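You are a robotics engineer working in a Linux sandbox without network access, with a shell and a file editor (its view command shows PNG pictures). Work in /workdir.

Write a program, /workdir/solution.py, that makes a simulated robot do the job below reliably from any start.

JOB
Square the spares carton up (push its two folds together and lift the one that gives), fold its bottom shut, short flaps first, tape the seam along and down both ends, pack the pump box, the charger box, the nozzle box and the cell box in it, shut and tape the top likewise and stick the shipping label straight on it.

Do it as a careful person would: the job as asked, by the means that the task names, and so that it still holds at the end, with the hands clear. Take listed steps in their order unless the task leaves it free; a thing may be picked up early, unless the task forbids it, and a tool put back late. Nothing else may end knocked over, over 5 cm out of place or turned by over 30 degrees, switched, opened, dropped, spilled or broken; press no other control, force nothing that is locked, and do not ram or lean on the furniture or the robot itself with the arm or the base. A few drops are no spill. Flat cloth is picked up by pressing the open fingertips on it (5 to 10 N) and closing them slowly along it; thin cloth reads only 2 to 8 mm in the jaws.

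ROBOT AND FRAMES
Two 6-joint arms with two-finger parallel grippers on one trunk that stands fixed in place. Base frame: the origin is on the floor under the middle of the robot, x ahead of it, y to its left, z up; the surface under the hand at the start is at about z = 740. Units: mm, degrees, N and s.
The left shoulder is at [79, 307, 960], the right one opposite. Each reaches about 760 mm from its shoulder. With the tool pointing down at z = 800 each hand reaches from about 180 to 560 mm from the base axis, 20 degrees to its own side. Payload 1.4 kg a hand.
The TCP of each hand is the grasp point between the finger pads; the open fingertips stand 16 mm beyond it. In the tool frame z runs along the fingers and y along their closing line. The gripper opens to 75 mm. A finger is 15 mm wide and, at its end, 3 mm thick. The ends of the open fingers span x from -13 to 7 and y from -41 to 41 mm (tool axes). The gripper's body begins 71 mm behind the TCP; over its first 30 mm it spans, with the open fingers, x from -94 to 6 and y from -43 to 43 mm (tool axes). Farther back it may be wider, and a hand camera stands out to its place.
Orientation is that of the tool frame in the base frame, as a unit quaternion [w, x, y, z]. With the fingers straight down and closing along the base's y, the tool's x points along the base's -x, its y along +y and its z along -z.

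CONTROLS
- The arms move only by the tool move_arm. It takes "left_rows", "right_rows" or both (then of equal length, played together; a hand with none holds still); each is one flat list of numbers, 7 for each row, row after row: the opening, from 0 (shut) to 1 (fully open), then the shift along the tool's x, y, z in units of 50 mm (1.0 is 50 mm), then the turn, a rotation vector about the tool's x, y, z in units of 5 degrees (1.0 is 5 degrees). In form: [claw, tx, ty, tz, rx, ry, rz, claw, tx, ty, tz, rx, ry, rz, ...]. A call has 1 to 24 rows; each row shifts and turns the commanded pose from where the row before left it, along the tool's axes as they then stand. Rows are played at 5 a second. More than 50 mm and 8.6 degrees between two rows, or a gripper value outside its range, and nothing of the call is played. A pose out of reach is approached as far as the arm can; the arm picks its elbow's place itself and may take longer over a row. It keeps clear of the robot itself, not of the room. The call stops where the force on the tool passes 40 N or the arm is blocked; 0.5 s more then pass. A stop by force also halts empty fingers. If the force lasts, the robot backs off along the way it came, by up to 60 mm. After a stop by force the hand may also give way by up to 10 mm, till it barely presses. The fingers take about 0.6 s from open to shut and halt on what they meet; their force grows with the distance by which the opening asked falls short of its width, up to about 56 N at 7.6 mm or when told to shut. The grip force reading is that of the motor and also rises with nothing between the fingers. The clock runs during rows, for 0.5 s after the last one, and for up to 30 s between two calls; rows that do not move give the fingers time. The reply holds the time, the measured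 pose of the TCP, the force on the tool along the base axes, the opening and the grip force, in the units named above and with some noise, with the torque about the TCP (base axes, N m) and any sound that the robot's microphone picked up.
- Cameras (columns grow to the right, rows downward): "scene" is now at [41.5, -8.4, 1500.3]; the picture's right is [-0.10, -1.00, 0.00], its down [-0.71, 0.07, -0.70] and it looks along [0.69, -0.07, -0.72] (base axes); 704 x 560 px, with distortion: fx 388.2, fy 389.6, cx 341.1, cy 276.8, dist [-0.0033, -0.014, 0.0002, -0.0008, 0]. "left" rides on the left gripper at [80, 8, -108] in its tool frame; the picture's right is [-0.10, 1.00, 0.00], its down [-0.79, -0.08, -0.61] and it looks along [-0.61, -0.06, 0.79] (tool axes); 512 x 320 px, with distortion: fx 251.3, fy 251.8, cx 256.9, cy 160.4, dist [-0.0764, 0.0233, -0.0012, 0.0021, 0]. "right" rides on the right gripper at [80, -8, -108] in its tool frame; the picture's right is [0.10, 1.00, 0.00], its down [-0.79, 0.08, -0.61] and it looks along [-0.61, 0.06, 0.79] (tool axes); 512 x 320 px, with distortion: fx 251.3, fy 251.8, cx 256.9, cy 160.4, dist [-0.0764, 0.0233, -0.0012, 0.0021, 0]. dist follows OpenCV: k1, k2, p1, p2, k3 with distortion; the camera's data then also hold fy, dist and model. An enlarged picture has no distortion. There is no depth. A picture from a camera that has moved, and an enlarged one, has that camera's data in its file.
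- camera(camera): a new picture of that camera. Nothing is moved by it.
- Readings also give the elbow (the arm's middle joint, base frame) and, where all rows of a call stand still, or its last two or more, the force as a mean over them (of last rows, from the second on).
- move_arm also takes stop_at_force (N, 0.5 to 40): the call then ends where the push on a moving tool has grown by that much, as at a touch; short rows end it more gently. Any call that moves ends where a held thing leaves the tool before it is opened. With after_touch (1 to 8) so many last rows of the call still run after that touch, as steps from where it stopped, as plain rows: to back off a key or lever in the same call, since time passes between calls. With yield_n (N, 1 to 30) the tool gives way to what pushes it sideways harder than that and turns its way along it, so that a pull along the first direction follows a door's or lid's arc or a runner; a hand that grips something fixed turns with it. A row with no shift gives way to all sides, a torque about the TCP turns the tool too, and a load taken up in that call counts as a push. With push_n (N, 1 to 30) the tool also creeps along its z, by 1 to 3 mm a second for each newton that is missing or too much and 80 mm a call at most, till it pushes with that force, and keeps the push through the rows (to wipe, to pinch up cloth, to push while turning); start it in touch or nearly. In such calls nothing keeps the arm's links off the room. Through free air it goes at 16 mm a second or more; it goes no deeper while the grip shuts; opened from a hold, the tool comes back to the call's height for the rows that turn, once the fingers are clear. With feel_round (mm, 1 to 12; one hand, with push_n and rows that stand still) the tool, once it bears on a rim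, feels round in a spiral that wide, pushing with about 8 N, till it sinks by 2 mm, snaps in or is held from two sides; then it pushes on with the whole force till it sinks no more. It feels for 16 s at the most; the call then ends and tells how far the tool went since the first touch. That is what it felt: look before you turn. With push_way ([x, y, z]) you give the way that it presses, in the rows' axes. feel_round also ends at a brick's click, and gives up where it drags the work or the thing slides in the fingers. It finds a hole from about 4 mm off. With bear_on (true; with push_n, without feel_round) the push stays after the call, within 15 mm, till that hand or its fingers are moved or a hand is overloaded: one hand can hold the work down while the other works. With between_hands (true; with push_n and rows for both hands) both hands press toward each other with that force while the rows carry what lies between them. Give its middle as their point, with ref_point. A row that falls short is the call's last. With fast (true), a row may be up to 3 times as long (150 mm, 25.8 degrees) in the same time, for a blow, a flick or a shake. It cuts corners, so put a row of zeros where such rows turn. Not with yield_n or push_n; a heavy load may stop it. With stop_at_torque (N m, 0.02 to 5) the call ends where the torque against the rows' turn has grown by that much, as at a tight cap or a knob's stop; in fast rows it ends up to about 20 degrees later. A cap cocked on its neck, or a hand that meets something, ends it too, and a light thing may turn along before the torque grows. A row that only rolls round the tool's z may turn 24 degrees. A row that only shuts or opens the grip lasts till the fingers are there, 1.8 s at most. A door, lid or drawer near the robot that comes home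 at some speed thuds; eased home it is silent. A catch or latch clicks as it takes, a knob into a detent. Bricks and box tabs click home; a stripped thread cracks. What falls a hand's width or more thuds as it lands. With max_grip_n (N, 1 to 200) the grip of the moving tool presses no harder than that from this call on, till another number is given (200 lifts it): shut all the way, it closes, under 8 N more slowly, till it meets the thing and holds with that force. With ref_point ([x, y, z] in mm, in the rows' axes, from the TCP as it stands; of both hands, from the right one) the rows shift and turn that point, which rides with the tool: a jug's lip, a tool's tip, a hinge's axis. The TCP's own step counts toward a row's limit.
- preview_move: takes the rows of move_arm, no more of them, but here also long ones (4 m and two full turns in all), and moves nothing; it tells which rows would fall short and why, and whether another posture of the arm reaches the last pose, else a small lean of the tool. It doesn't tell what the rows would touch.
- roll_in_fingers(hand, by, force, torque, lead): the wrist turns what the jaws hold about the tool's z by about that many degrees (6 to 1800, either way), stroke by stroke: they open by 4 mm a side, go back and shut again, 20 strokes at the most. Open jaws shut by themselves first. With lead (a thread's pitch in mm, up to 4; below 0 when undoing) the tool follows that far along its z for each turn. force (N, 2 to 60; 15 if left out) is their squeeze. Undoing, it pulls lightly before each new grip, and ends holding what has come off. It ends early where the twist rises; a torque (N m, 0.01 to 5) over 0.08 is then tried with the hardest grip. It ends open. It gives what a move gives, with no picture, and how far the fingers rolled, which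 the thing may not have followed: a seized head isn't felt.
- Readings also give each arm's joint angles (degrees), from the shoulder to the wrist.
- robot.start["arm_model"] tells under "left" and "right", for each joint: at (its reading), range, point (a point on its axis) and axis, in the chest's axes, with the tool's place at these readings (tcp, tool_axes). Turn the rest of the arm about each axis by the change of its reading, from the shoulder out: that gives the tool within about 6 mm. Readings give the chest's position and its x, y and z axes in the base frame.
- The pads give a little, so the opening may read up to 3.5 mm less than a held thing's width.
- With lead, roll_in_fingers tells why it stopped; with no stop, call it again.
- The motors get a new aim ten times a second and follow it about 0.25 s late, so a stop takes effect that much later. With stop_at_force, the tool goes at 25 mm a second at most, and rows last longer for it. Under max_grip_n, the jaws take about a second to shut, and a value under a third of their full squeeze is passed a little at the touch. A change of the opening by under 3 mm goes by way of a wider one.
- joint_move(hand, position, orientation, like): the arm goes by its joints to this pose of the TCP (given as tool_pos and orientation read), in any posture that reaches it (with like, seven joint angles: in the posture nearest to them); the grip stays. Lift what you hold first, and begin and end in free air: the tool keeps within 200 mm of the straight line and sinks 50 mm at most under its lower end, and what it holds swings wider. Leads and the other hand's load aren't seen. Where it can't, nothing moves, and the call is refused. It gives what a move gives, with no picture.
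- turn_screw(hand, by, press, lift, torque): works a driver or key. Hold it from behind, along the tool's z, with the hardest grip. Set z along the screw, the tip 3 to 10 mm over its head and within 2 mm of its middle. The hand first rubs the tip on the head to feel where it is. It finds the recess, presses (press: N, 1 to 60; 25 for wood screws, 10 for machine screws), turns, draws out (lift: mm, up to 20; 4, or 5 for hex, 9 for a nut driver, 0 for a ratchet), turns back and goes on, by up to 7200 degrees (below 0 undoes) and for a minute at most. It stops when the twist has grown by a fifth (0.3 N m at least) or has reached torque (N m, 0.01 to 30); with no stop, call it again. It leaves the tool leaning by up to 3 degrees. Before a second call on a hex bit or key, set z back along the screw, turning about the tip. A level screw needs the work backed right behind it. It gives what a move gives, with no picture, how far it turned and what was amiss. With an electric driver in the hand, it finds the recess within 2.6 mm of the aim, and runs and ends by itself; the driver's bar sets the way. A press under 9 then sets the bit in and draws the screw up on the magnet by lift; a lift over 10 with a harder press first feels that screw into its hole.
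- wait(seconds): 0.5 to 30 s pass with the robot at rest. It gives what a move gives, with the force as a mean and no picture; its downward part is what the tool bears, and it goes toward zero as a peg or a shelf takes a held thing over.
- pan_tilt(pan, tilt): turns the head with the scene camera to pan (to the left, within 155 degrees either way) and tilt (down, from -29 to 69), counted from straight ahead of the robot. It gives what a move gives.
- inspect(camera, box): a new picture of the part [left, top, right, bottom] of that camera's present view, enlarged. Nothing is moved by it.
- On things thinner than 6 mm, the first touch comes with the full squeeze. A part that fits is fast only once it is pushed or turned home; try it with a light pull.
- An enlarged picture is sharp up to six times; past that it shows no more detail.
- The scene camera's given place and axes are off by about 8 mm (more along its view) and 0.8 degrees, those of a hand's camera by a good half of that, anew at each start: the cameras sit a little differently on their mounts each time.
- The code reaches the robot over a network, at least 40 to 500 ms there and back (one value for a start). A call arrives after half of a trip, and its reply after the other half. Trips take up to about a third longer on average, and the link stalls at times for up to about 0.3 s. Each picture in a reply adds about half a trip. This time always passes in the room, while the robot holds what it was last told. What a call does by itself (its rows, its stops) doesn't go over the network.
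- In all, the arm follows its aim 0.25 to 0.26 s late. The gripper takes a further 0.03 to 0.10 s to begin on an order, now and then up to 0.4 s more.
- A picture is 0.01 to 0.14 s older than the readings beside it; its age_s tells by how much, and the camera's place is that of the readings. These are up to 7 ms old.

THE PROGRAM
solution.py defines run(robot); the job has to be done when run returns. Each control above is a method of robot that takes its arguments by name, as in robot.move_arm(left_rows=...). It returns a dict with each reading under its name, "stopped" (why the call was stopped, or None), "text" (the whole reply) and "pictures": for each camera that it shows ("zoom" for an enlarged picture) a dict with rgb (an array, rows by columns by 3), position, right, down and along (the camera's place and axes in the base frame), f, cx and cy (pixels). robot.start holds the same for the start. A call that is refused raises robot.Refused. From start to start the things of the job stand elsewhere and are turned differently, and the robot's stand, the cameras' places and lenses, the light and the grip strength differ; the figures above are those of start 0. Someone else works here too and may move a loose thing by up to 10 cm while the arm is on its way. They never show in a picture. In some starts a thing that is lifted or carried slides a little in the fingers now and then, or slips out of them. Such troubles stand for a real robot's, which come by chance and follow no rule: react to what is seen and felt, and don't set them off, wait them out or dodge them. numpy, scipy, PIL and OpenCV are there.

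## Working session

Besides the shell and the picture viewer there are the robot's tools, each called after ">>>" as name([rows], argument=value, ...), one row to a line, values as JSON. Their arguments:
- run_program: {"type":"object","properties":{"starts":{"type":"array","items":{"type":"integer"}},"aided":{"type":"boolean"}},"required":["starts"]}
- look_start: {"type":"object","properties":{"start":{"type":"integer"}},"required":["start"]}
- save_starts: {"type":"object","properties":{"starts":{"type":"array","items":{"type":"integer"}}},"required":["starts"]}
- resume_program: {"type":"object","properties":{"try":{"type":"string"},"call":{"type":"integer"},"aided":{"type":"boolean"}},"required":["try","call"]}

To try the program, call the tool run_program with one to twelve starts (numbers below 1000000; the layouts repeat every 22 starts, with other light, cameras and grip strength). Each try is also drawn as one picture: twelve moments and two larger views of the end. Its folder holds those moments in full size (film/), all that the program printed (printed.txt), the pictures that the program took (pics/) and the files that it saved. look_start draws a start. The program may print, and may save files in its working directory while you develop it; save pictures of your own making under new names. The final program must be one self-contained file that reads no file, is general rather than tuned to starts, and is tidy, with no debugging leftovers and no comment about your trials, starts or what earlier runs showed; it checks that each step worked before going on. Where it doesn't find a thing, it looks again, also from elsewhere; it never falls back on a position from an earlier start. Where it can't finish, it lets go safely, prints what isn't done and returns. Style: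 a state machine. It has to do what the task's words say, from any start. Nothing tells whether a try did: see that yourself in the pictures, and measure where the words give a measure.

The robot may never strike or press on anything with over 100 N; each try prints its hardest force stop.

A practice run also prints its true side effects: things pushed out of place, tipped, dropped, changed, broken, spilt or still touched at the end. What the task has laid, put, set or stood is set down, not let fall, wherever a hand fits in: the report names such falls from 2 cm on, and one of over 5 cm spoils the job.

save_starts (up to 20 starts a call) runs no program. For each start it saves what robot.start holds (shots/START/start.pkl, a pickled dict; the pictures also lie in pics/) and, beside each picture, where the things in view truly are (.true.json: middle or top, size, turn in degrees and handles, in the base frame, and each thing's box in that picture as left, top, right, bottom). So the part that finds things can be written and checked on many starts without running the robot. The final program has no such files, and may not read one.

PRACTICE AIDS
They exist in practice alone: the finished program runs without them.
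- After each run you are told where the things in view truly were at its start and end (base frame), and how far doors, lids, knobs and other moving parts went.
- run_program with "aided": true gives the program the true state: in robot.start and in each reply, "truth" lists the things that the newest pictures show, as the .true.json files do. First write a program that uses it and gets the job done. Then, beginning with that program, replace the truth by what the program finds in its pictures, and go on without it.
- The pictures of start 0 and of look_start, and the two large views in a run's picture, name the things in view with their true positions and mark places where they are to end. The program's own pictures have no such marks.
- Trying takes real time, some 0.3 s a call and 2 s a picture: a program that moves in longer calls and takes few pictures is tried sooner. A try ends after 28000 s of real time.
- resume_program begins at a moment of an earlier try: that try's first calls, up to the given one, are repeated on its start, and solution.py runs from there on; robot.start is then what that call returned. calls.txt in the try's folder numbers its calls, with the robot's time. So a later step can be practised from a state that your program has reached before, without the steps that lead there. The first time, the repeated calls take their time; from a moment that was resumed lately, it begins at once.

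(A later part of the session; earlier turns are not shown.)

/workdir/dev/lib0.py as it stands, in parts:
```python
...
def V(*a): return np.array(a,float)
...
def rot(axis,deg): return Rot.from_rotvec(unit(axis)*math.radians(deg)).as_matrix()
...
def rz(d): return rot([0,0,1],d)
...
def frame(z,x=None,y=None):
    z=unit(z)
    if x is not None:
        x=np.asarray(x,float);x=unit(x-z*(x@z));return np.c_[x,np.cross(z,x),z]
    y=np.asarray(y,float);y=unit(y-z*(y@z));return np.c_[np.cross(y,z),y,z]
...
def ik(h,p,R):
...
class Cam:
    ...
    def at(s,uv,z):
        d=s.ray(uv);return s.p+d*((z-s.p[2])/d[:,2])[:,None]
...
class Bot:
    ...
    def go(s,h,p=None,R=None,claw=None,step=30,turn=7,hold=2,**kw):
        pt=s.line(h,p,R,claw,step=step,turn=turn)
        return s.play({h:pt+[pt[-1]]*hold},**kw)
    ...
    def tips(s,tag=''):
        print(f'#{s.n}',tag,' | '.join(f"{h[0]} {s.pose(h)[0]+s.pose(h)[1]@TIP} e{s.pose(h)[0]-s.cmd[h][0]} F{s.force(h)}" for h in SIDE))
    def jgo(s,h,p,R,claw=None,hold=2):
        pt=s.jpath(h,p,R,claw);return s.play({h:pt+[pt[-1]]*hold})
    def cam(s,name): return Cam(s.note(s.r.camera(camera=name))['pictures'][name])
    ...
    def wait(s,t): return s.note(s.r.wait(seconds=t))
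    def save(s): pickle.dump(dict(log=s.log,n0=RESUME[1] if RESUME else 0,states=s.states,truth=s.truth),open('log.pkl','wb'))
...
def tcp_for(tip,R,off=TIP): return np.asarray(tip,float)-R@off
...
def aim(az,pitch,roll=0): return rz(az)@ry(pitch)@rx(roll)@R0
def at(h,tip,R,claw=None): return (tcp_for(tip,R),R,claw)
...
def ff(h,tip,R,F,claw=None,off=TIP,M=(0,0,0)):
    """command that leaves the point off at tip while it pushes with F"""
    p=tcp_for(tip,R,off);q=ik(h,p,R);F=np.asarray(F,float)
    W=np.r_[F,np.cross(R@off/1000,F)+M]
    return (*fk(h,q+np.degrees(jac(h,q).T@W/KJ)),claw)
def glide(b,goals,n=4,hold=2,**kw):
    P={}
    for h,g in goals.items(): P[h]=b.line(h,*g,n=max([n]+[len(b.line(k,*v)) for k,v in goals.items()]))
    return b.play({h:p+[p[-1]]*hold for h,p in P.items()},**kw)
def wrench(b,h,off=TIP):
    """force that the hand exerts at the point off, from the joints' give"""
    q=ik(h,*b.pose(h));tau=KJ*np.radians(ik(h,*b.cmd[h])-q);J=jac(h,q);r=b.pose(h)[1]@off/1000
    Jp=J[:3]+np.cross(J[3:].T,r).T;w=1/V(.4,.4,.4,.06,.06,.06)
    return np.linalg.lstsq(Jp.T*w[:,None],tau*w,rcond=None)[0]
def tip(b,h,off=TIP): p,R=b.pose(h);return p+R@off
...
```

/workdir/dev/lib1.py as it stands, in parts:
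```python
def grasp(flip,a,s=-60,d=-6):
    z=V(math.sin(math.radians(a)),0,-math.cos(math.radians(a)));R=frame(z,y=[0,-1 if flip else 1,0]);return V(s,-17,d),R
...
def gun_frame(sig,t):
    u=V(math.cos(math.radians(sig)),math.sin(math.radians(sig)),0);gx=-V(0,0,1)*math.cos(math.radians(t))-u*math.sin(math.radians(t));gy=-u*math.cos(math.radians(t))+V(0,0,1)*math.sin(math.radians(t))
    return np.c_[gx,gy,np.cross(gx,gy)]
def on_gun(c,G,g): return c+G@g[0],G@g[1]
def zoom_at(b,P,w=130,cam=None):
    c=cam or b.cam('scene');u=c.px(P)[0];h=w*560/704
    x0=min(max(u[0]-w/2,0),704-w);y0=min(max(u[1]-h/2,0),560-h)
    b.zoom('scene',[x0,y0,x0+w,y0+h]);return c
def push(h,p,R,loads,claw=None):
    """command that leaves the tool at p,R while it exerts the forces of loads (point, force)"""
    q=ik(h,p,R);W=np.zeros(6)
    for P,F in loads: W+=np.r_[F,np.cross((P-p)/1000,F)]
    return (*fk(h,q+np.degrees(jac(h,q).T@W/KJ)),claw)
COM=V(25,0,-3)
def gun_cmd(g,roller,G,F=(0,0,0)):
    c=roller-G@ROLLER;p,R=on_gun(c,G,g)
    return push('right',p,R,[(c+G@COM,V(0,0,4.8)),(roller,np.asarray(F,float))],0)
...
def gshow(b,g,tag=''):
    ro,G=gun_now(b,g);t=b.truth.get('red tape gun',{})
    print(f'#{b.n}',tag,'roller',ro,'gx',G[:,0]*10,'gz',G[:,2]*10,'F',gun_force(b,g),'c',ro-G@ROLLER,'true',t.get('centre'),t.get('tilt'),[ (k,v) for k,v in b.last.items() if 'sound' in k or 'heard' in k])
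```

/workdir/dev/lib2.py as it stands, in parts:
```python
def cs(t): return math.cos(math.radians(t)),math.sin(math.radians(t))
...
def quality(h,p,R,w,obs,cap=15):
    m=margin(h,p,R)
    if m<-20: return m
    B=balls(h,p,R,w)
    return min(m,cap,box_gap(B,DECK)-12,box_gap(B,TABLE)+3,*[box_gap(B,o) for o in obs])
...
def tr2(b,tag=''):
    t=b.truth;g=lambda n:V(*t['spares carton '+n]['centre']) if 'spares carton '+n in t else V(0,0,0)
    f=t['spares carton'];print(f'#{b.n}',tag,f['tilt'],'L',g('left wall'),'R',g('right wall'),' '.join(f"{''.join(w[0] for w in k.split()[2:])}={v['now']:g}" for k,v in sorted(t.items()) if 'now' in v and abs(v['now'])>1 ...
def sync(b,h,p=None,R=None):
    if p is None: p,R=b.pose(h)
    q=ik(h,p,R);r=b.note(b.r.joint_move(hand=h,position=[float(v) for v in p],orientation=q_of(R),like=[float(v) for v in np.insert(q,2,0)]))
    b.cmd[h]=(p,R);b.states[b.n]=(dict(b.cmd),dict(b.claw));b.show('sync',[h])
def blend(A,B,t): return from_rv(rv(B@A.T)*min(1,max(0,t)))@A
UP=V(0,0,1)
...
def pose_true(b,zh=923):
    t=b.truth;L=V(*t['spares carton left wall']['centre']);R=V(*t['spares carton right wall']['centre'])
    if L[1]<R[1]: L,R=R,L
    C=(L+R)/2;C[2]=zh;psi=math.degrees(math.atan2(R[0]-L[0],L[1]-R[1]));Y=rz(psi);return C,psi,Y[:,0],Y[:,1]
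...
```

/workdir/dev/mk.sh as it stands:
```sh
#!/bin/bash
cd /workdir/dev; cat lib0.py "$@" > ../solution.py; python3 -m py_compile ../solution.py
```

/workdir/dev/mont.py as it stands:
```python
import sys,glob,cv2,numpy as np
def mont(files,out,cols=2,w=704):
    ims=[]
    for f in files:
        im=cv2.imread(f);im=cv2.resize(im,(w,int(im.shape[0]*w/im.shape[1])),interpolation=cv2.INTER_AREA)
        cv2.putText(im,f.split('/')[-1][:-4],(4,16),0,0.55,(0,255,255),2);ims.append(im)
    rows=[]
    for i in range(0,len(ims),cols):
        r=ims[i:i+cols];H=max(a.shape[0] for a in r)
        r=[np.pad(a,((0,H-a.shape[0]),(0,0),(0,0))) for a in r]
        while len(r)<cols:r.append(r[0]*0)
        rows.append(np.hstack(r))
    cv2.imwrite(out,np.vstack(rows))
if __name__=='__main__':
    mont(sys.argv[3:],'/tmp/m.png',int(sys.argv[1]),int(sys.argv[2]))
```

>>> resume_program(try="029_start18", call=169, aided=true)

```text
start 18: the program ran to its end; ended at 517 s after 29 calls; force stops 0; side effects: sp carton is still touched; sp carton back bottom is still touched; picture: runs/030_start18/film.png
truly, at the start (base frame, mm): spares carton middle [425.0, -50.0, 742.0], turned -90.0 degrees; pump box middle [311.0, 191.0, 757.0], turned 59.0 degrees; spares carton inside top [380.0, -50.0, 828.0], turned -90.0 degrees; charger box middle [534.0, 256.0, 757.0], turned 55.0 degrees; nozzle box middle [419.0, 256.0, 754.0], turned 120.0 degrees; cell box middle [472.0, 149.0, 751.0], turned -112.0 degrees; shipping label middle [665.0, 160.0, 815.0], turned -90.0 degrees; spares carton front bottom flap middle [331.0, -50.0, 742.0], turned to 0.0 degrees (shut 90.0, open 0.0); spares carton left bottom flap middle [335.0, -15.0, 749.0], turned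 to 0.0 degrees (shut 90.0, open 0.0); spares carton back bottom flap middle [331.0, -220.0, 752.0], turned to 0.0 degrees (shut 90.0, open 0.0); spares carton left wall middle [425.0, -15.0, 749.0], turned to 2.0 degrees (shut 90.0, open 0.0); spares carton back wall middle [425.0, -220.0, 752.0], turned to 178.0 degrees (shut 90.0, open 0.0); spares carton front top flap middle [519.0, -50.0, 742.0], turned to 0.0 degrees (shut 90.0, open 0.0); spares carton left top flap middle [515.0, -15.0, 749.0], turned to 0.0 degrees (shut 90.0, open 0.0); spares carton back top flap middle [519.0, -220.0, 752.0], turned to 0.0 degrees (shut 90.0, open 0.0); folded teal t-shirt middle [307.0, 496.0, 769.0], turned -89.0 degrees
truly, at the end (base frame, mm): spares carton middle [330.0, -175.0, 876.0], turned -81.0 degrees; spares carton inside top [416.0, -162.0, 921.0], turned -81.0 degrees; charger box middle [534.0, 256.0, 757.0], turned 55.0 degrees; nozzle box middle [419.0, 256.0, 754.0], turned 120.0 degrees; cell box middle [472.0, 149.0, 751.0], turned -112.0 degrees; shipping label middle [665.0, 160.0, 815.0], turned -90.0 degrees; spares carton back bottom flap middle [478.0, -159.0, 962.0], turned to 35.2 degrees (shut 90.0, open 0.0); spares carton front bottom flap middle [330.0, -175.0, 970.0], turned to -0.0 degrees (shut 90.0, open 0.0); spares carton back wall middle [503.0, -155.0, 876.0], turned to 92.3 degrees (shut 90.0, open 0.0); spares carton right bottom flap middle [430.0, -244.0, 913.0], turned to 103.8 degrees (shut 90.0, open 0.0); spares carton front top flap middle [336.0, -174.0, 782.0], turned to 6.9 degrees (shut 90.0, open 0.0); spares carton left bottom flap middle [403.0, -87.0, 923.0], turned to 89.5 degrees (shut 90.0, open 0.0); spares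 carton right wall middle [435.0, -285.0, 876.0], turned to 87.7 degrees (shut 90.0, open 0.0); spares carton left wall middle [398.0, -44.0, 876.0], turned to 87.7 degrees (shut 90.0, open 0.0); spares carton back top flap middle [503.0, -155.0, 783.0], turned to 0.6 degrees (shut 90.0, open 0.0); spares carton left top flap middle [398.0, -45.0, 786.0], turned to 0.7 degrees (shut 90.0, open 0.0)
truly, parts that move: spares carton front bottom flap turns from 90 (shut) to 0 (open) degrees: 0 at the start, 0 to 0 on the way, -0 at the end; spares carton left bottom flap turns from 90 (shut) to 0 (open) degrees: 0 at the start, 0 to 104.6 on the way, 89.5 at the end; spares carton back bottom flap turns from 90 (shut) to 0 (open) degrees: 0 at the start, -1.1 to 35.2 on the way, 35.2 at the end; spares carton left wall turns from 90 (shut) to 0 (open) degrees: 2 at the start, 2 to 87.9 on the way, 87.7 at the end; spares carton back wall turns from 90 (shut) to 0 (open) degrees: 178 at the start, 92.1 to 178 on the way, 92.3 at the end; spares carton front top flap turns from 90 (shut) to 0 (open) degrees: 0 at the start, -1.8 to 7 on the way, 6.9 at the end; spares carton left top flap turns from 90 (shut) to 0 (open) degrees: 0 at the start, 0 to 0.7 on the way, 0.7 at the end; spares carton back top flap turns from 90 (shut) to 0 (open) degrees: 0 at the start, 0 to 1.7 on the way, 0.6 at the end
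#171  90 L [423. -44. 876.] R [ 443. -287.  876.] bw=92.3 lbf=89.8 lw=87.7 rbf=83 rw=87.7
#172 70 90 L [422. -44. 876.] R [ 443. -287.  876.] bw=92.3 lbf=89.8 lw=87.7 rbf=99.9 rw=87.7
#173 62 90 L [422. -42. 876.] R [ 442. -285.  876.] bw=92.3 lbf=89.8 lw=87.7 rbf=115.9 rw=87.7
#174 50 90 L [422. -39. 876.] R [ 442. -282.  876.] bw=92.3 lbf=89.8 lw=87.7 rbf=130.2 rw=87.7
#175 42 90 L [422. -38. 877.] R [ 442. -281.  876.] bw=92.3 lbf=89.8 lw=87.7 rbf=137.8 rw=87.7
#177  89 L [417. -47. 939.] R [ 444. -280.  873.] bw=92.3 lbf=89.7 lw=87.7 rbf=172 rw=87.7
 t485.4 r p [ 437.5 -284.8  891.4] e [-0.1 -1.1 -3.9] [-1.1  0.3  0.4] F [ 0.7  1.  -1.7] w 9.2 
#181  90 L [408. -43. 876.] R [ 446. -283.  876.] bw=92.3 lbf=89.6 lw=87.7 rbf=104 rw=87.7
[ 427. -163.  927.] 8.997143421065061
#188  90 L [408. -43. 876.] R [ 446. -283.  876.] bw=92.3 lbf=89.6 lw=87.7 rbf=104 rw=87.7
[ 527.5 -171.4  999.2] [-0.4 -0.3  0.6]#189 0 90 L [407. -43. 877.] R [ 445. -284.  877.] bw=92.3 lbf=89.6 lw=87.7 rbf=104 rw=87.7
[ 513.9 -173.5 1001.7] [-1.6 -0.4 -0.5]#190 10 88 L [405. -43. 879.] R [ 442. -284.  879.] bbf=6.4 bw=92.3 lbf=89.6 lw=87.7 rbf=104 rw=87.7
[ 500.1 -176.5 1001.1] [-2.7  0.  -2.1]#191 20 88 L [401. -44. 880.] R [ 438. -285.  880.] bbf=11.6 bw=92.1 ftf=1.8 lbf=89.6 lw=87.9 rbf=104 rw=87.9
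[ 490.1 -177.6  998.6] [-3.6 -0.1 -3.3]#192 30 88 L [399. -44. 880.] R [ 436. -285.  880.] bbf=16.1 bw=92.3 ftf=3.2 lbf=89.6 lw=87.7 rbf=104 rw=87.7
[ 479.6 -179.   988.7] [-3.9 -0.2 -3.6]#193 45 89 L [398. -44. 877.] R [ 435. -285.  877.] bbf=25.6 bw=92.3 ftf=6.4 lbf=89.6 lw=87.7 rbf=103.9 rw=87.7
[ 483.  -178.6  974.8] [-3.5 -0.  -6.4]#194 60 90 L [398. -44. 876.] R [ 435. -285.  876.] bbf=28.9 bw=92.3 ftf=7 lbf=89.6 lw=87.7 rbf=103.9 rw=87.7
[ 487.1 -177.9  963.4] [-3.7  0.1 -6.4]#195 75 90 L [398. -44. 876.] R [ 435. -285.  876.] bbf=31.7 bw=92.3 ftf=7 lbf=89.5 lw=87.7 rbf=103.8 rw=87.7
[ 491.1 -176.5  953.9] [-3.  -0.2 -7.2]#196 90 90 L [398. -44. 876.] R [ 435. -285.  876.] bbf=35.2 bw=92.3 ftf=6.9 lbf=89.5 lw=87.7 rbf=103.8 rw=87.7
```

```bash
cd /workdir; python3 dev/mont.py 2 700 $(ls runs/030_start18/pics/*zoom.png | tail -2) runs/030_start18/film/1[01]*.png
```

```text
(no output)
```

View /tmp/m.png

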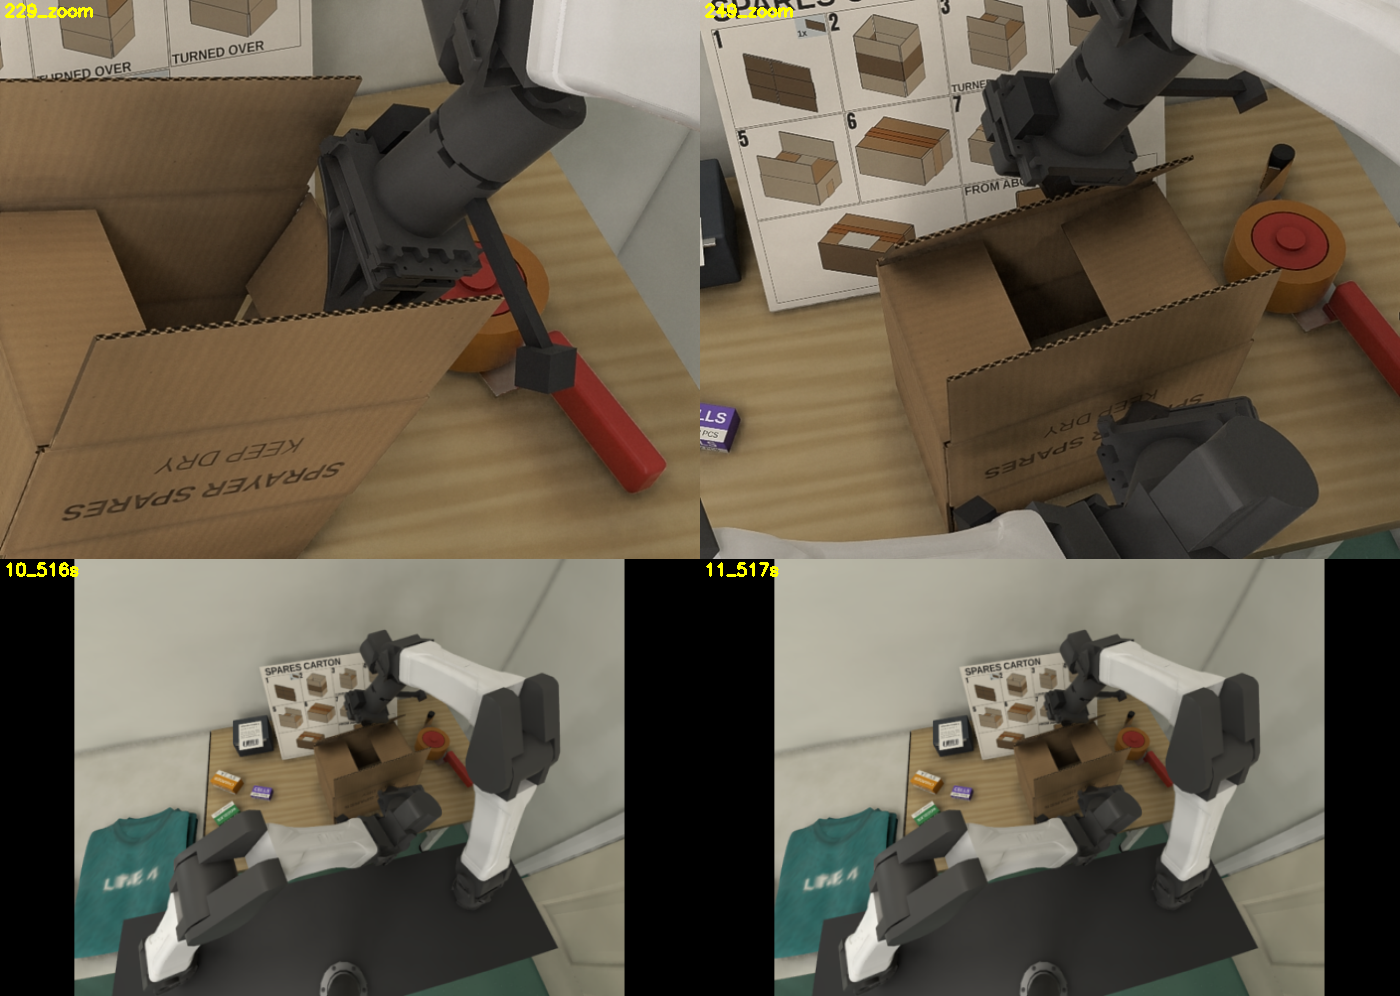

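```bash
cd /workdir/dev; cat > e12.py <<'E'
RESUME=('030_start18',188)
def run(robot):
    b=Bot(robot)
    C=V(427,-163,927);Y=rz(9);ex,ey=Y[:,0],Y[:,1]
    R0_=frame([0.3,0.3,-0.9],x=[0,-1,0]);R1=frame([0.0,0.55,-0.83],x=[0,-1,0]);H=C+ex*86-ey*25;S=aim(-30,25,60)
    for phi in (0,8,16,26,38,50,62,76,90):
        c,s=cs(phi);u=-ex*s+UP*c;n=-ex*c-UP*s;r=72 if phi<60 else 62;F=n*0.5/r*1000*min(1,phi/25)
        glide(b,{'right':ff('right',H+u*r-n*6,blend(R0_,R1,(phi-5)/50),F,0),'left':ff('left',C-ex*89-ey*25-UP*20,S,-ex*(F@ex),0)},n=3,hold=1)
        print(tip(b,'right'),wrench(b,'right'),end='');tr2(b,phi)
    C,psi,ex,ey=pose_true(b,927);print(C,psi)
    P=C+ex*27-ey*45
    glide(b,{'right':ff('right',P,R1,-UP*11,0),'left':at('left',C-ex*120-ey*15-UP*20,S,0)});tr2(b)
    Rf=frame(-ey*0.6-UP*0.8,y=ex);Rf=Rf if Rf[:,0]@ey>0 else frame(Rf[:,2],y=-ex)
    RL=lambda phi:rot(ey,-50*(1-phi/90))@Rf
    H=C-ex*86+ey*80
    b.go('left',*at('left',C-ex*130+ey*80,S,0));b.jgo('left',*at('left',H-ex*25+UP*70,RL(0),0))
    for phi in (0,8,16,26,38,50,62,76,90):
        c,s=cs(phi);u=ex*s+UP*c;n=ex*c-UP*s;r=72 if phi<60 else 62;F=n*0.5/r*1000*min(1,phi/25)
        glide(b,{'left':ff('left',H+u*r-n*6,RL(phi),F,0),'right':ff('right',P,R1,-UP*11-ex*(F@ex),0)},n=3,hold=1)
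        print(tip(b,'left'),wrench(b,'left'),end='');tr2(b,phi)
    c=b.cam('scene');zoom_at(b,C,260,c)
    C,psi,ex,ey=pose_true(b,927);print(C,psi)
    glide(b,{'left':ff('left',C+ey*80+UP*2,Rf,-UP*8,48/75)},n=5);glide(b,{'left':ff('left',C+ey*80+UP*2,Rf,-UP*16,48/75)},n=3);tr2(b)
    b.go('right',*at('right',P-ey*60+UP*90,R1,0));tr2(b);b.tips()
    c=b.cam('scene');zoom_at(b,C,260,c)
    b.save()
E
./mk.sh lib1.py lib2.py e12.py; python3 - <<'E'
exec(open('lib0.py').read());exec(open('lib1.py').read());exec(open('lib2.py').read())
C=V(427,-163,927);Y=rz(9);ex,ey=Y[:,0],Y[:,1]
Rf=frame(-ey*0.6-UP*0.8,y=ex);Rf=Rf if Rf[:,0]@ey>0 else frame(Rf[:,2],y=-ex)
RL=lambda phi:rot(ey,-50*(1-phi/90))@Rf;H=C-ex*86+ey*80
for phi in (0,30,60,90):
    c,s=cs(phi);u=ex*s+UP*c;R=RL(phi);p=tcp_for(H+u*70,R);print(R[:,2]*10,ik('left',p,R),quality('left',p,R,0,[]))
E
```

```text
[ 7.  -5.  -5.1] [ 69.6   9.7 110.    6.2 118.8 -44. ] 15
[ 5.3 -5.2 -6.7] [ 59.1  14.   97.7  21.1 100.6 -37.9] 15
[ 3.2 -5.6 -7.7] [ 50.1  22.4  86.   32.   83.6 -34.2] 15
[ 0.9 -5.9 -8. ] [ 43.7  32.8  75.5  40.9  68.7 -31.4] 15
```

>>> resume_program(try="030_start18", call=188, aided=true)

```text
start 18: the program ran to its end; ended at 541 s after 28 calls; force stops 0; side effects: sp carton back bottom is still touched; sp carton front bottom is still touched; picture: runs/031_start18/film.png
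truly, at the start (base frame, mm): spares carton middle [425.0, -50.0, 742.0], turned -90.0 degrees; pump box middle [311.0, 191.0, 757.0], turned 59.0 degrees; spares carton inside top [380.0, -50.0, 828.0], turned -90.0 degrees; charger box middle [534.0, 256.0, 757.0], turned 55.0 degrees; nozzle box middle [419.0, 256.0, 754.0], turned 120.0 degrees; cell box middle [472.0, 149.0, 751.0], turned -112.0 degrees; shipping label middle [665.0, 160.0, 815.0], turned -90.0 degrees; spares carton front bottom flap middle [331.0, -50.0, 742.0], turned to 0.0 degrees (shut 90.0, open 0.0); spares carton left bottom flap middle [335.0, -15.0, 749.0], turned to 0.0 degrees (shut 90.0, open 0.0); spares carton back bottom flap middle [331.0, -220.0, 752.0], turned to 0.0 degrees (shut 90.0, open 0.0); spares carton left wall middle [425.0, -15.0, 749.0], turned to 2.0 degrees (shut 90.0, open 0.0); spares carton back wall middle [425.0, -220.0, 752.0], turned to 178.0 degrees (shut 90.0, open 0.0); spares carton front top flap middle [519.0, -50.0, 742.0], turned to 0.0 degrees (shut 90.0, open 0.0); spares carton left top flap middle [515.0, -15.0, 749.0], turned to 0.0 degrees (shut 90.0, open 0.0); spares carton back top flap middle [519.0, -220.0, 752.0], turned to 0.0 degrees (shut 90.0, open 0.0); folded teal t-shirt middle [307.0, 496.0, 769.0], turned -89.0 degrees
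truly, at the end (base frame, mm): spares carton middle [352.0, -172.0, 876.0], turned -81.0 degrees; pump box middle [311.0, 191.0, 757.0], turned 59.0 degrees; spares carton inside top [438.0, -159.0, 920.0], turned -81.0 degrees; charger box middle [534.0, 256.0, 757.0], turned 55.0 degrees; nozzle box middle [419.0, 256.0, 754.0], turned 120.0 degrees; cell box middle [472.0, 149.0, 751.0], turned -112.0 degrees; shipping label middle [665.0, 160.0, 815.0], turned -90.0 degrees; spares carton left bottom flap middle [425.0, -84.0, 920.0], turned to 93.2 degrees (shut 90.0, open 0.0); spares carton right bottom flap middle [452.0, -241.0, 912.0], turned to 103.9 degrees (shut 90.0, open 0.0); spares carton left wall middle [420.0, -41.0, 876.0], turned to 87.7 degrees (shut 90.0, open 0.0); spares carton front bottom flap middle [395.0, -165.0, 926.0], turned to 90.4 degrees (shut 90.0, open 0.0); spares carton back bottom flap middle [488.0, -158.0, 948.0], turned to 60.2 degrees (shut 90.0, open 0.0); spares carton right wall middle [456.0, -282.0, 876.0], turned to 87.7 degrees (shut 90.0, open 0.0); spares carton back wall middle [524.0, -152.0, 876.0], turned to 92.3 degrees (shut 90.0, open 0.0); spares carton left top flap middle [420.0, -42.0, 786.0], turned to 0.7 degrees (shut 90.0, open 0.0); spares carton front top flap middle [347.0, -172.0, 782.0], turned to -6.6 degrees (shut 90.0, open 0.0)
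truly, parts that move: spares carton front bottom flap turns from 90 (shut) to 0 (open) degrees: 0 at the start, 0 to 90.4 on the way, 90.4 at the end; spares carton left bottom flap turns from 90 (shut) to 0 (open) degrees: 0 at the start, 0 to 93.2 on the way, 93.2 at the end; spares carton back bottom flap turns from 90 (shut) to 0 (open) degrees: 0 at the start, -1.1 to 90.6 on the way, 60.2 at the end; spares carton left wall turns from 90 (shut) to 0 (open) degrees: 2 at the start, 2 to 87.9 on the way, 87.7 at the end; spares carton back wall turns from 90 (shut) to 0 (open) degrees: 178 at the start, 92.1 to 178 on the way, 92.3 at the end; spares carton front top flap turns from 90 (shut) to 0 (open) degrees: 0 at the start, -6.6 to 1.8 on the way, -6.6 at the end; spares carton left top flap turns from 90 (shut) to 0 (open) degrees: 0 at the start, 0 to 0.7 on the way, 0.7 at the end; spares carton back top flap turns from 90 (shut) to 0 (open) degrees: 0 at the start, 0 to 8.6 on the way, 8.6 at the end
.3 bw=92.3 ftf=1.8 lbf=89.6 lw=87.7 rbf=103.9 rw=87.7
[ 454.1 -185.3  937.2] [-1.7 -0.7 -4.4]#196 76 90 L [407. -43. 876.] R [ 444. -284.  876.] bbf=87.2 bw=92.3 ftf=1.7 lbf=89.6 lw=87.7 rbf=103.9 rw=87.7
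[ 455.4 -184.3  933.2] [ 0.2  0.6 -8.2]#197 90 90 L [407. -43. 876.] R [ 444. -284.  876.] bbf=90.3 bw=92.3 ftf=1.7 lbf=90.2 lw=87.7 rbf=103.9 rw=87.7
[ 425.5 -163.5  927. ] 8.7282964135823
#198  90 L [407. -43. 876.] R [ 444. -284.  876.] bbf=90.3 bw=92.3 ftf=1.7 lbf=90.4 lw=87.7 rbf=103.9 rw=87.7
[323.3 -96.6 997.3] [-0.5  0.5  0.4]#201 0 90 L [407. -43. 876.] R [ 444. -284.  876.] bbf=90.3 bw=92.3 ftf=1.7 lbf=90.5 lw=87.7 rbf=103.9 rw=87.7
[333.5 -95.  998.7] [ 1.5  0.7 -0.2]#202 8 90 L [407. -43. 876.] R [ 444. -284.  876.] bbf=90.3 bw=92.3 fbf=3.8 ftf=1.7 lbf=90.5 lw=87.7 rbf=103.9 rw=87.7
[342.1 -92.9 997.4] [ 4.7  0.2 -1.5]#203 16 90 L [407. -43. 876.] R [ 444. -284.  876.] bbf=90.3 bw=92.3 fbf=10.8 ftf=1.7 lbf=90.5 lw=87.7 rbf=103.9 rw=87.7
[354.6 -90.5 992.2] [ 6.1  0.7 -2.9]#204 26 90 L [407. -43. 876.] R [ 444. -284.  876.] bbf=90.6 bw=92.3 fbf=21.8 ftf=1.6 lbf=93.2 lw=87.7 rbf=103.9 rw=87.7
[363.9 -89.4 982.7] [ 6.   0.7 -4. ]#205 38 90 L [408. -43. 876.] R [ 445. -284.  876.] bbf=90.6 btf=1.6 bw=92.3 fbf=32.8 lbf=93.2 lw=87.7 rbf=103.9 rw=87.7
[374.9 -88.  973.2] [ 4.7  1.1 -4.9]#206 50 90 L [409. -43. 876.] R [ 445. -284.  876.] bbf=90.6 btf=1.8 bw=92.3 fbf=46.8 lbf=93.2 lw=87.7 rbf=103.9 rw=87.7
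[384.2 -86.9 958.1] [ 2.7  0.9 -6. ]#207 62 90 L [408. -43. 876.] R [ 444. -284.  876.] bbf=90.6 bw=92.3 fbf=65.2 lbf=93.2 lw=87.7 rbf=103.9 rw=87.7
[388.7 -86.3 940.9] [ 0.7  1.4 -5.9]#208 76 90 L [408. -43. 876.] R [ 444. -284.  876.] bbf=90.6 bw=92.3 fbf=82.4 lbf=93.2 lw=87.7 rbf=103.9 rw=87.7
[389.  -86.8 932.6] [-0.  -0.2 -8.1]#209 90 90 L [408. -43. 876.] R [ 444. -284.  876.] bbf=90.6 bw=92.3 fbf=90.3 lbf=93.2 lw=87.7 rbf=103.9 rw=87.7
[ 426.  -163.5  927. ] 8.495885878352018
#213  90 L [419. -42. 876.] R [ 455. -283.  876.] bbf=90.6 btf=8.6 bw=92.3 fbf=90.4 lbf=93.2 lw=87.7 rbf=103.9 rw=87.7
  !! margin right -13.2 [ 467.9 -272.9 1029.8]
  !! ['right hand out of reach, approached as far as the arm can: row 4 (row 4: joint 4 at its end (1 is at the shoulder); short by 20.0 mm and 1.0 degrees)']
#214  90 L [420. -41. 876.] R [ 456. -282.  876.] bbf=60.2 btf=8.6 bw=92.3 fbf=90.4 ftf=-6.5 lbf=93.2 lw=87.7 rbf=103.9 rw=87.7
#214  l [388.6 -84.  931. ] e[ 12.5 -47.5  79.4] F[-5.4  1.8 16.8] | r [ 462.9 -240.3  976.5] e[0. 0. 0.] F[-3.5  0.9 -1. ]
```

```bash
cd /workdir/dev
cat e3.py; cat t4.py; sed -n 1,40p ../runs/016_start18/printed.txt | cut -c1-220
```

```text
RESUME=('017_start18',34)
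def run(robot):
    b=Bot(robot);g=grasp(1,15,-55)
    def to(x,y,z,G,F=(0,0,0),n=4):
        r=glide(b,{'right':gun_cmd(g,V(x,y,z),G,F)},n=n,hold=3);gshow(b,g)
    c=b.cam('left')
    for t,f,x,lean in ((0,12,425,3),(0,12,425,7)):
        G=ry(-lean)@gun_frame(90,t)
        to(x,-300,800,G);to(x,-300,763,G,(0,0,-f));b.wait(2);c=b.cam('left')
        u=c.px(V(x,-300,763))[0];b.zoom('left',[u[0]-64,max(0,u[1]-40),u[0]+64,max(0,u[1]-40)+80])
        for y in (-280,-250,-220): to(x,y,763,G,(0,0,-f))
        b.cam('left')
        to(x,-220,800,G);b.cam('left')
    b.save()
from lib0 import *
def grasp(flip,a,s=-75):
    # tool in gun frame (origin = gun centre)
    z=V(math.sin(math.radians(a)),0,-math.cos(math.radians(a)));R=frame(z,y=[0,-1 if flip else 1,0]);return V(s,-17,0),R
ROLLER=V(141,-50,0)
def tool(flip,a,roller,sig,t):
    u=V(math.cos(math.radians(sig)),math.sin(math.radians(sig)),0);gx=-V(0,0,1)*math.cos(math.radians(t))-u*math.sin(math.radians(t));gy=-u*math.cos(math.radians(t))+V(0,0,1)*math.sin(math.radians(t))
    G=np.c_[gx,gy,np.cross(gx,gy)];p,R=grasp(flip,a);return roller+G@(p-ROLLER),G@R
for flip in (0,1):
  for a in (-30,0,20,40,55):
    pk=[]
    for g,yaw in (((544,-656),10),((494,-456),10),((594,-506),10),((444,-556),10),((494,-456),-10),((494,-456),30)):
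        p,R=grasp(flip,a);pk.append(round(margin('right',V(*g,769)+rz(yaw)@p,rz(yaw)@R)))
    print('flip',flip,'a',a,'pick',pk)
    for sig in (60,90,120,150):
        out=[]
        for C in ((430,-250),(380,-60),(300,-150),(480,-110)):
            u=V(math.cos(math.radians(sig)),math.sin(math.radians(sig)),0);m=[]
            for pts in (((-132,-45,10),(-132,12,10),(0,12,10),(170,12,10),(150,-50,10)),((0,12,45),(132,12,50),(132,-50,50))):
                m.append(round(min(margin('right',*tool(flip,a,V(*C,740+H+dz)+u*s,sig,t)) for H in (101,187) for s,dz,t in pts)))
            out.append(m)
        if max(max(m) for m in out)>0: print('    sig',sig,out)
at t7.3 r p [ 422.6 -485.9  763.7] e [-0.5 -0.1  0.7] [-0.2 -0.1 -0. ] F [-0.2  0.3  0.8] w 59.8 
grip t9.5 r p [ 423.4 -487.5  763.7] e [ 0.3 -1.7  0.7] [-0.5 -0.2 -0.1] F [-1.1  0.1  0. ] w 21.8 
up t10.7 r p [ 412.8 -482.   774.6] e [-10.3   3.8 -13.4] [ 0.7  2.4 -0.2] F [ 0.8 -1.2 -4.9] w 21.8 
{'name': 'red tape gun', 'centre': [483.0, -445.0, 777.0], 'size': [307.0, 125.0, 58.0], 'yaw': 10.0, 'tilt': 3, 'foot_top_z': [739.0, 814.0], 'handles': [[394.0, -479.0, 780.0]]}
down t14.8 r p [ 469.8 -559.1  764.3] e [ 1.5 -2.3  1.3] [-0.8 -0.4  0.6] F [ 0.2  1.  -0.8] w 21.8 
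[-39.9  63.1  62.4  56.6  75.1  81.8]
{'name': 'red tape gun', 'centre': [495.0, -477.0, 769.0], 'size': [307.0, 125.0, 58.0], 'yaw': 59.0, 'tilt': 0, 'foot_top_z': [740.0, 798.0], 'handles': [[462.0, -566.0, 769.0]]}
grip t31.2 r p [ 480.  -539.8  764.6] e [1.1 0.  1.6] [ 0.1 -0.5  0.2] F [-0.7  0.3  0.1] w 21.8 
up t33.1 r p [ 475.1 -544.5  864.7] e [ -3.8  -4.7 -18.3] [-1.3  2.2  0.2] F [-2.2  1.7 -4.7] w 21.8 
{'name': 'red tape gun', 'centre': [489.0, -482.0, 866.0], 'size': [307.0, 125.0, 58.0], 'yaw': 59.0, 'tilt': 3, 'foot_top_z': [827.0, 904.0], 'handles': [[456.0, -571.0, 870.0]]}
[ 18.9 -32.4 151.3 -14.9 104.9 -22.1]
[ 599.5 -361.1  893.2] [ 585.9 -333.5  895.2] [ 570.4 -308.6  895.2] [ 553.7 -286.6  893.4] [ 536.  -267.8  890. ] [ 518.  -252.1  885.3] [ 500.1 -239.6  879.4] [ 482.7 -230.2  872.8] [ 466.2 -223.7  865.5] [ 451. -220. 
{'name': 'red tape gun', 'centre': [381.0, -290.0, 944.0], 'size': [307.0, 125.0, 58.0], 'yaw': -97.0, 'tilt': 81, 'foot_top_z': [776.0, 1112.0], 'handles': [[382.0, -233.0, 1020.0]]}
```

```bash
cd /workdir/dev; cat >> lib2.py <<'E'
def hold_R(ex,ey):
    R=frame(-ey*0.6-UP*0.8,y=ex);return R if R[:,0]@ey>0 else frame(R[:,2],y=-ex)
def fetch_gun(b,c0=V(494,-456,769),yaw=10,c1=V(495,-477,769),yaw1=58):
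    h='right';g=grasp(0,20,-75);p,R=on_gun(c0,rz(yaw),g)
    b.jgo(h,p+UP*130,R,0.8);b.go(h,p,R,0.8);b.go(h,p,R,0,hold=5)
    def carry(c,G,g,n=4): p,R=on_gun(c,G,g);glide(b,{h:push(h,p,R,[(c+G@COM,V(0,0,4.8))],0)},n=n)
    carry(c0+UP*20,rz(yaw),g);carry(c1+UP*20,rz(yaw1),g);p,R=on_gun(c1,rz(yaw1),g);b.go(h,p,R,0);b.go(h,p,R,0.8,hold=4);b.go(h,p+UP*90)
    g=grasp(1,15,-55);p,R=on_gun(c1,rz(yaw1),g)
    b.jgo(h,p+UP*110,R,0.8);b.go(h,p,R,0.8);b.go(h,p,R,0,hold=5);carry(c1+UP*140,rz(yaw1),g);gshow(b,g)
    return g
E
cat > e13.py <<'E'
RESUME=('031_start18',214)
def run(robot):
    b=Bot(robot)
    C=V(438,-161,927);Y=rz(8.5);ex,ey=Y[:,0],Y[:,1];Rf=hold_R(ex,ey)
    b.go('right',b.cmd['right'][0]+V(0,-120,0),aim(0,70,0));sync(b,'right')
    glide(b,{'left':at('left',C+ey*80-ex*50+UP*5,Rf,0.64)});glide(b,{'left':at('left',C+ey*95-ex*30+UP*75,Rf,1)});b.cam('scene');tr2(b)
    C,psi,ex,ey=pose_true(b,927);print(C,psi);Rf=hold_R(ex,ey)
    g=fetch_gun(b)
    P=C+ey*80
    glide(b,{'left':at('left',P+UP*65,Rf,0.8)});glide(b,{'left':ff('left',P+UP*30,Rf,-UP*6,0.8)});glide(b,{'left':ff('left',P+UP*2,Rf,-UP*14,0.8)});tr2(b);b.tips()
    sig=90+psi
    cmd=gun_cmd(g,C-ey*200-UP*30,gun_frame(sig,-75));b.jgo('right',*cmd);gshow(b,g)
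    b.cam('scene')
    def to(y,z,t,F,n=4):
        glide(b,{'right':gun_cmd(g,C+ey*y+UP*z,gun_frame(sig,t),F),'left':ff('left',P+UP*2,Rf,-UP*14-ey*(F@ey),0.8)},n=n,hold=2);gshow(b,g)
    to(-150,-52,-75,0*ey);to(-135,-52,-75,8*ey);b.wait(1.5);to(-135,-30,-75,8*ey);to(-135,-5,-75,8*ey);tr2(b)
    for a in (30,60,90):
        c,s=cs(a);to(-122-13*c,1+13*s,-75+a,8*(ey*c-UP*s))
    c=b.cam('scene');zoom_at(b,C,260,c)
    to(-90,14,15,-8*UP);to(-50,14,15,-8*UP);tr2(b)
    c=b.cam('scene');zoom_at(b,C,260,c);b.cam('left')
    b.save()
E
./mk.sh lib1.py lib2.py e13.py; python3 - <<'E'
exec(open('lib0.py').read());exec(open('lib1.py').read());exec(open('lib2.py').read())
C=V(438,-161,927);Y=rz(8.5);ex,ey=Y[:,0],Y[:,1];g=grasp(1,15,-55)
for y,z,t in ((-200,-30,-75),(-135,-52,-75),(-130,10,-30),(-122,14,15),(0,14,15),(120,14,15),(180,14,15),(135,0,60),(135,-50,90)):
    p,R,_=gun_cmd(g,C+ey*y+UP*z,gun_frame(98.5,t));print(y,z,t,p,ik('right',p,R),round(quality('right',p,R,22,[])))
E
```

```text
-200 -30 -75 [ 502.9 -552.9  933.7] [-49.3  48.   98.6 -46.7  16.9  66.7] 15
-135 -52 -75 [ 494.3 -489.4  909.8] [-44.5  45.  114.8 -62.7  21.7  69.4] 15
-130 10 -30 [ 484.9 -412.3 1120.3] [-32.4  -2.9 112.1  -6.4  41.7  17.9] 15
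-122 14 15 [ 464.7 -263.5 1185. ] [  8.6 -21.4 114.9   2.1  94.4 -15.8] 15
0 14 15 [ 445.4 -142.4 1176.4] [ 34.5 -14.9 110.    3.9 119.9  -8.6] 15
120 14 15 [ 426.1  -25.1 1170.1] [ 52.5   0.6  94.9   9.2 137.4  -1.3] 15
180 14 15 [ 416.6   33.  1168.9] [ 58.8  10.7  82.8  14.5 143.5   2.4] 15
135 0 60 [ 399.7  116.7 1076.4] [ 69.   39.4  69.4   3.4 164.3 -40.3] 14
135 -50 90 [395.8 169.8 930.3] [ 71.7  69.9  63.8 -45.7 168.2 -93.4] 10
```

>>> resume_program(try="031_start18", call=214, aided=true)

```text
start 18: the program ran to its end; ended at 612 s after 39 calls; force stops 0; side effects: sp carton back bottom is still touched; sp carton front bottom is still touched; sp gun is still touched; picture: runs/032_start18/film.png
truly, at the start (base frame, mm): spares carton middle [425.0, -50.0, 742.0], turned -90.0 degrees; pump box middle [311.0, 191.0, 757.0], turned 59.0 degrees; spares carton inside top [380.0, -50.0, 828.0], turned -90.0 degrees; charger box middle [534.0, 256.0, 757.0], turned 55.0 degrees; nozzle box middle [419.0, 256.0, 754.0], turned 120.0 degrees; cell box middle [472.0, 149.0, 751.0], turned -112.0 degrees; shipping label middle [665.0, 160.0, 815.0], turned -90.0 degrees; spares carton front bottom flap middle [331.0, -50.0, 742.0], turned to 0.0 degrees (shut 90.0, open 0.0); spares carton left bottom flap middle [335.0, -15.0, 749.0], turned to 0.0 degrees (shut 90.0, open 0.0); spares carton back bottom flap middle [331.0, -220.0, 752.0], turned to 0.0 degrees (shut 90.0, open 0.0); spares carton left wall middle [425.0, -15.0, 749.0], turned to 2.0 degrees (shut 90.0, open 0.0); spares carton back wall middle [425.0, -220.0, 752.0], turned to 178.0 degrees (shut 90.0, open 0.0); spares carton front top flap middle [519.0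, -50.0, 742.0], turned to 0.0 degrees (shut 90.0, open 0.0); spares carton left top flap middle [515.0, -15.0, 749.0], turned to 0.0 degrees (shut 90.0, open 0.0); spares carton back top flap middle [519.0, -220.0, 752.0], turned to 0.0 degrees (shut 90.0, open 0.0); folded teal t-shirt middle [307.0, 496.0, 769.0], turned -89.0 degrees
truly, at the end (base frame, mm): spares carton middle [359.0, -154.0, 876.0], turned -89.0 degrees; pump box middle [311.0, 191.0, 757.0], turned 59.0 degrees; spares carton inside top [446.0, -153.0, 921.0], turned -89.0 degrees; charger box middle [534.0, 256.0, 757.0], turned 55.0 degrees; nozzle box middle [419.0, 256.0, 754.0], turned 120.0 degrees; cell box middle [472.0, 149.0, 751.0], turned -112.0 degrees; shipping label middle [665.0, 160.0, 815.0], turned -90.0 degrees; spares carton left bottom flap middle [444.0, -75.0, 922.0], turned to 90.9 degrees (shut 90.0, open 0.0); spares carton left wall middle [444.0, -32.0, 876.0], turned to 89.5 degrees (shut 90.0, open 0.0); red tape gun middle [421.0, -270.0, 1046.0], turned -115.0 degrees; spares carton front bottom flap middle [402.0, -154.0, 927.0], turned to 90.3 degrees (shut 90.0, open 0.0); spares carton back bottom flap middle [489.0, -154.0, 927.0], turned to 90.3 degrees (shut 90.0, open 0.0); spares carton back wall middle [533.0, -153.0, 876.0], turned to 90.5 degrees (shut 90.0, open 0.0); spares carton left top flap middle [444.0, -33.0, 786.0], turned to 0.6 degrees (shut 90.0, open 0.0); spares carton right bottom flap middle [447.0, -234.0, 913.0], turned to 103.8 degrees (shut 90.0, open 0.0); spares carton front top flap middle [358.0, -154.0, 783.0], turned to -1.3 degrees (shut 90.0, open 0.0)
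truly, parts that move: spares carton front bottom flap turns from 90 (shut) to 0 (open) degrees: 0 at the start, 0 to 90.4 on the way, 90.3 at the end; spares carton left bottom flap turns from 90 (shut) to 0 (open) degrees: 0 at the start, 0 to 93.2 on the way, 90.9 at the end; spares carton back bottom flap turns from 90 (shut) to 0 (open) degrees: 0 at the start, 0 to 90.6 on the way, 90.3 at the end; spares carton left wall turns from 90 (shut) to 0 (open) degrees: 2 at the start, 2 to 89.5 on the way, 89.5 at the end; spares carton back wall turns from 90 (shut) to 0 (open) degrees: 178 at the start, 90.5 to 178 on the way, 90.5 at the end; spares carton front top flap turns from 90 (shut) to 0 (open) degrees: 0 at the start, -7.2 to 1.8 on the way, -1.3 at the end; spares carton left top flap turns from 90 (shut) to 0 (open) degrees: 0 at the start, 0 to 0.7 on the way, 0.6 at the end; spares carton back top flap turns from 90 (shut) to 0 (open) degrees: 0 at the start, 0 to 9.9 on the way, 3 at the end
 r p [ 460.1 -373.2  991.7] e [0.  0.5 0.2] [-0.   0.   0.1] F [0.4 0.  0.5] w 0.0 
#219  90 L [443. -32. 876.] R [ 456. -282.  876.] bbf=53.5 btf=3 bw=90.5 fbf=53.1 lbf=89.9 lw=89.5 rbf=103.8 rw=87.7
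[ 449.5 -157.   927. ] 2.9766994681117436
#232  roller [ 613.3 -382.1  910.6] gx [5.3 8.5 0.1] gz [-0.1 -0.1 10. ] F [-0.7 -0.3  0. ] c [ 496.1 -475.   909.2] true [494.0, -471.0, 905.0] 0 []
#235  90 L [442. -32. 876.] R [ 456. -282.  876.] bbf=90.3 btf=3 bw=90.5 fbf=89.9 lbf=90.8 lw=89.5 rbf=103.8 rw=87.7
#235  l [442.6 -72.9 930.4] e[ 25.4 -33.   71.2] F[ 1.  -0.3 16.3] | r [ 483.2 -528.   887.2] e[ -5.9  -7.1 -22. ] F[-0.5  0.3 -3.9]
#237  roller [ 460.9 -356.1  897.1] gx [-0.5  9.7 -2.5] gz [-10.   -0.5   0. ] F [-0.3 -0.5 -0.1] c [ 468.7 -504.9  884.1] true [476.0, -502.0, 879.0] 90 []
#239  roller [ 456.1 -307.3  875.4] gx [-0.6  9.7 -2.5] gz [-10.   -0.6   0.1] F [ 0.3 -0.1 -0. ] c [ 464.9 -456.1  862.5] true [472.0, -455.0, 858.0] 90 []
#240  roller [ 446.1 -288.5  878.4] gx [-0.9  9.7 -2.5] gz [-10.   -0.9  -0. ] F [ 1.1  9.  -0.4] c [ 459.3 -436.9  864.7] true [467.0, -439.0, 862.0] 91 [('heard', 'rip')]
#242  roller [ 450.1 -288.1  897. ] gx [-0.7  9.7 -2.4] gz [-10.   -0.7   0.1] F [0.1 7.7 0. ] c [ 461.1 -436.6  883. ] true [468.0, -439.0, 880.0] 90 [('heard', 'rip')]
#243  roller [ 450.5 -287.7  922.3] gx [-0.7  9.7 -2.4] gz [-10.   -0.7   0.1] F [-0.2  7.3  0. ] c [ 461.1 -436.2  907.5] true [468.0, -439.0, 904.0] 90 [('heard', 'rip')]
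#243  90 L [443. -32. 876.] R [ 456. -282.  876.] bbf=90.3 btf=3 bw=90.5 fbf=90.3 lbf=90.8 lw=89.5 rbf=103.8 rw=87.7
#244  roller [ 450.6 -287.6  918.2] gx [-0.6  7.  -7.1] gz [-10.   -0.6   0.3] F [-1.2  4.9 -0.6] c [ 460.5 -422.3  982.5] true [463.0, -426.0, 977.0] 88 []
#245  roller [ 423.4 -285.7  899. ] gx [-1.4  2.6 -9.5] gz [-9.9 -0.5  1.3] F [-1.1  3.   0.2] c [ 443.9 -370.9 1020.2] true [442.0, -375.0, 1015.0] 81 [('heard', 'rip')]
#246  roller [ 400.2 -286.2  888.8] gx [-1.8 -2.8 -9.4] gz [-9.8 -0.5  2. ] F [-0.   0.4 -0.9] c [ 430.6 -294.1 1035.1] true [427.0, -297.0, 1033.0] 76 []
#249  roller [ 399.  -283.7  891.1] gx [-1.9 -3.4 -9.2] gz [-9.8  0.   2. ] F [-0.9  2.5  0.2] c [ 428.7 -282.1 1037.8] true [425.0, -287.0, 1037.0] 77 []
#250  roller [ 394.2 -279.1  898.7] gx [-2.  -4.3 -8.8] gz [-9.8  0.5  1.9] F [-0.9  5.  -0.8] c [ 424.  -263.7 1044.5] true [421.0, -270.0, 1046.0] 78 []
#250  90 L [444. -32. 876.] R [ 447. -276.  876.] bbf=90.3 btf=3 bw=90.5 fbf=90.3 lbf=90.9 lw=89.5 rbf=103.8 rw=89.5
```

```bash
cd /workdir; python3 dev/mont.py 2 700 $(ls runs/032_start18/pics/*.png | tail -6 | grep -v xx | sed -n '1p;3p;5p;6p')
```

```text
(no output)
```

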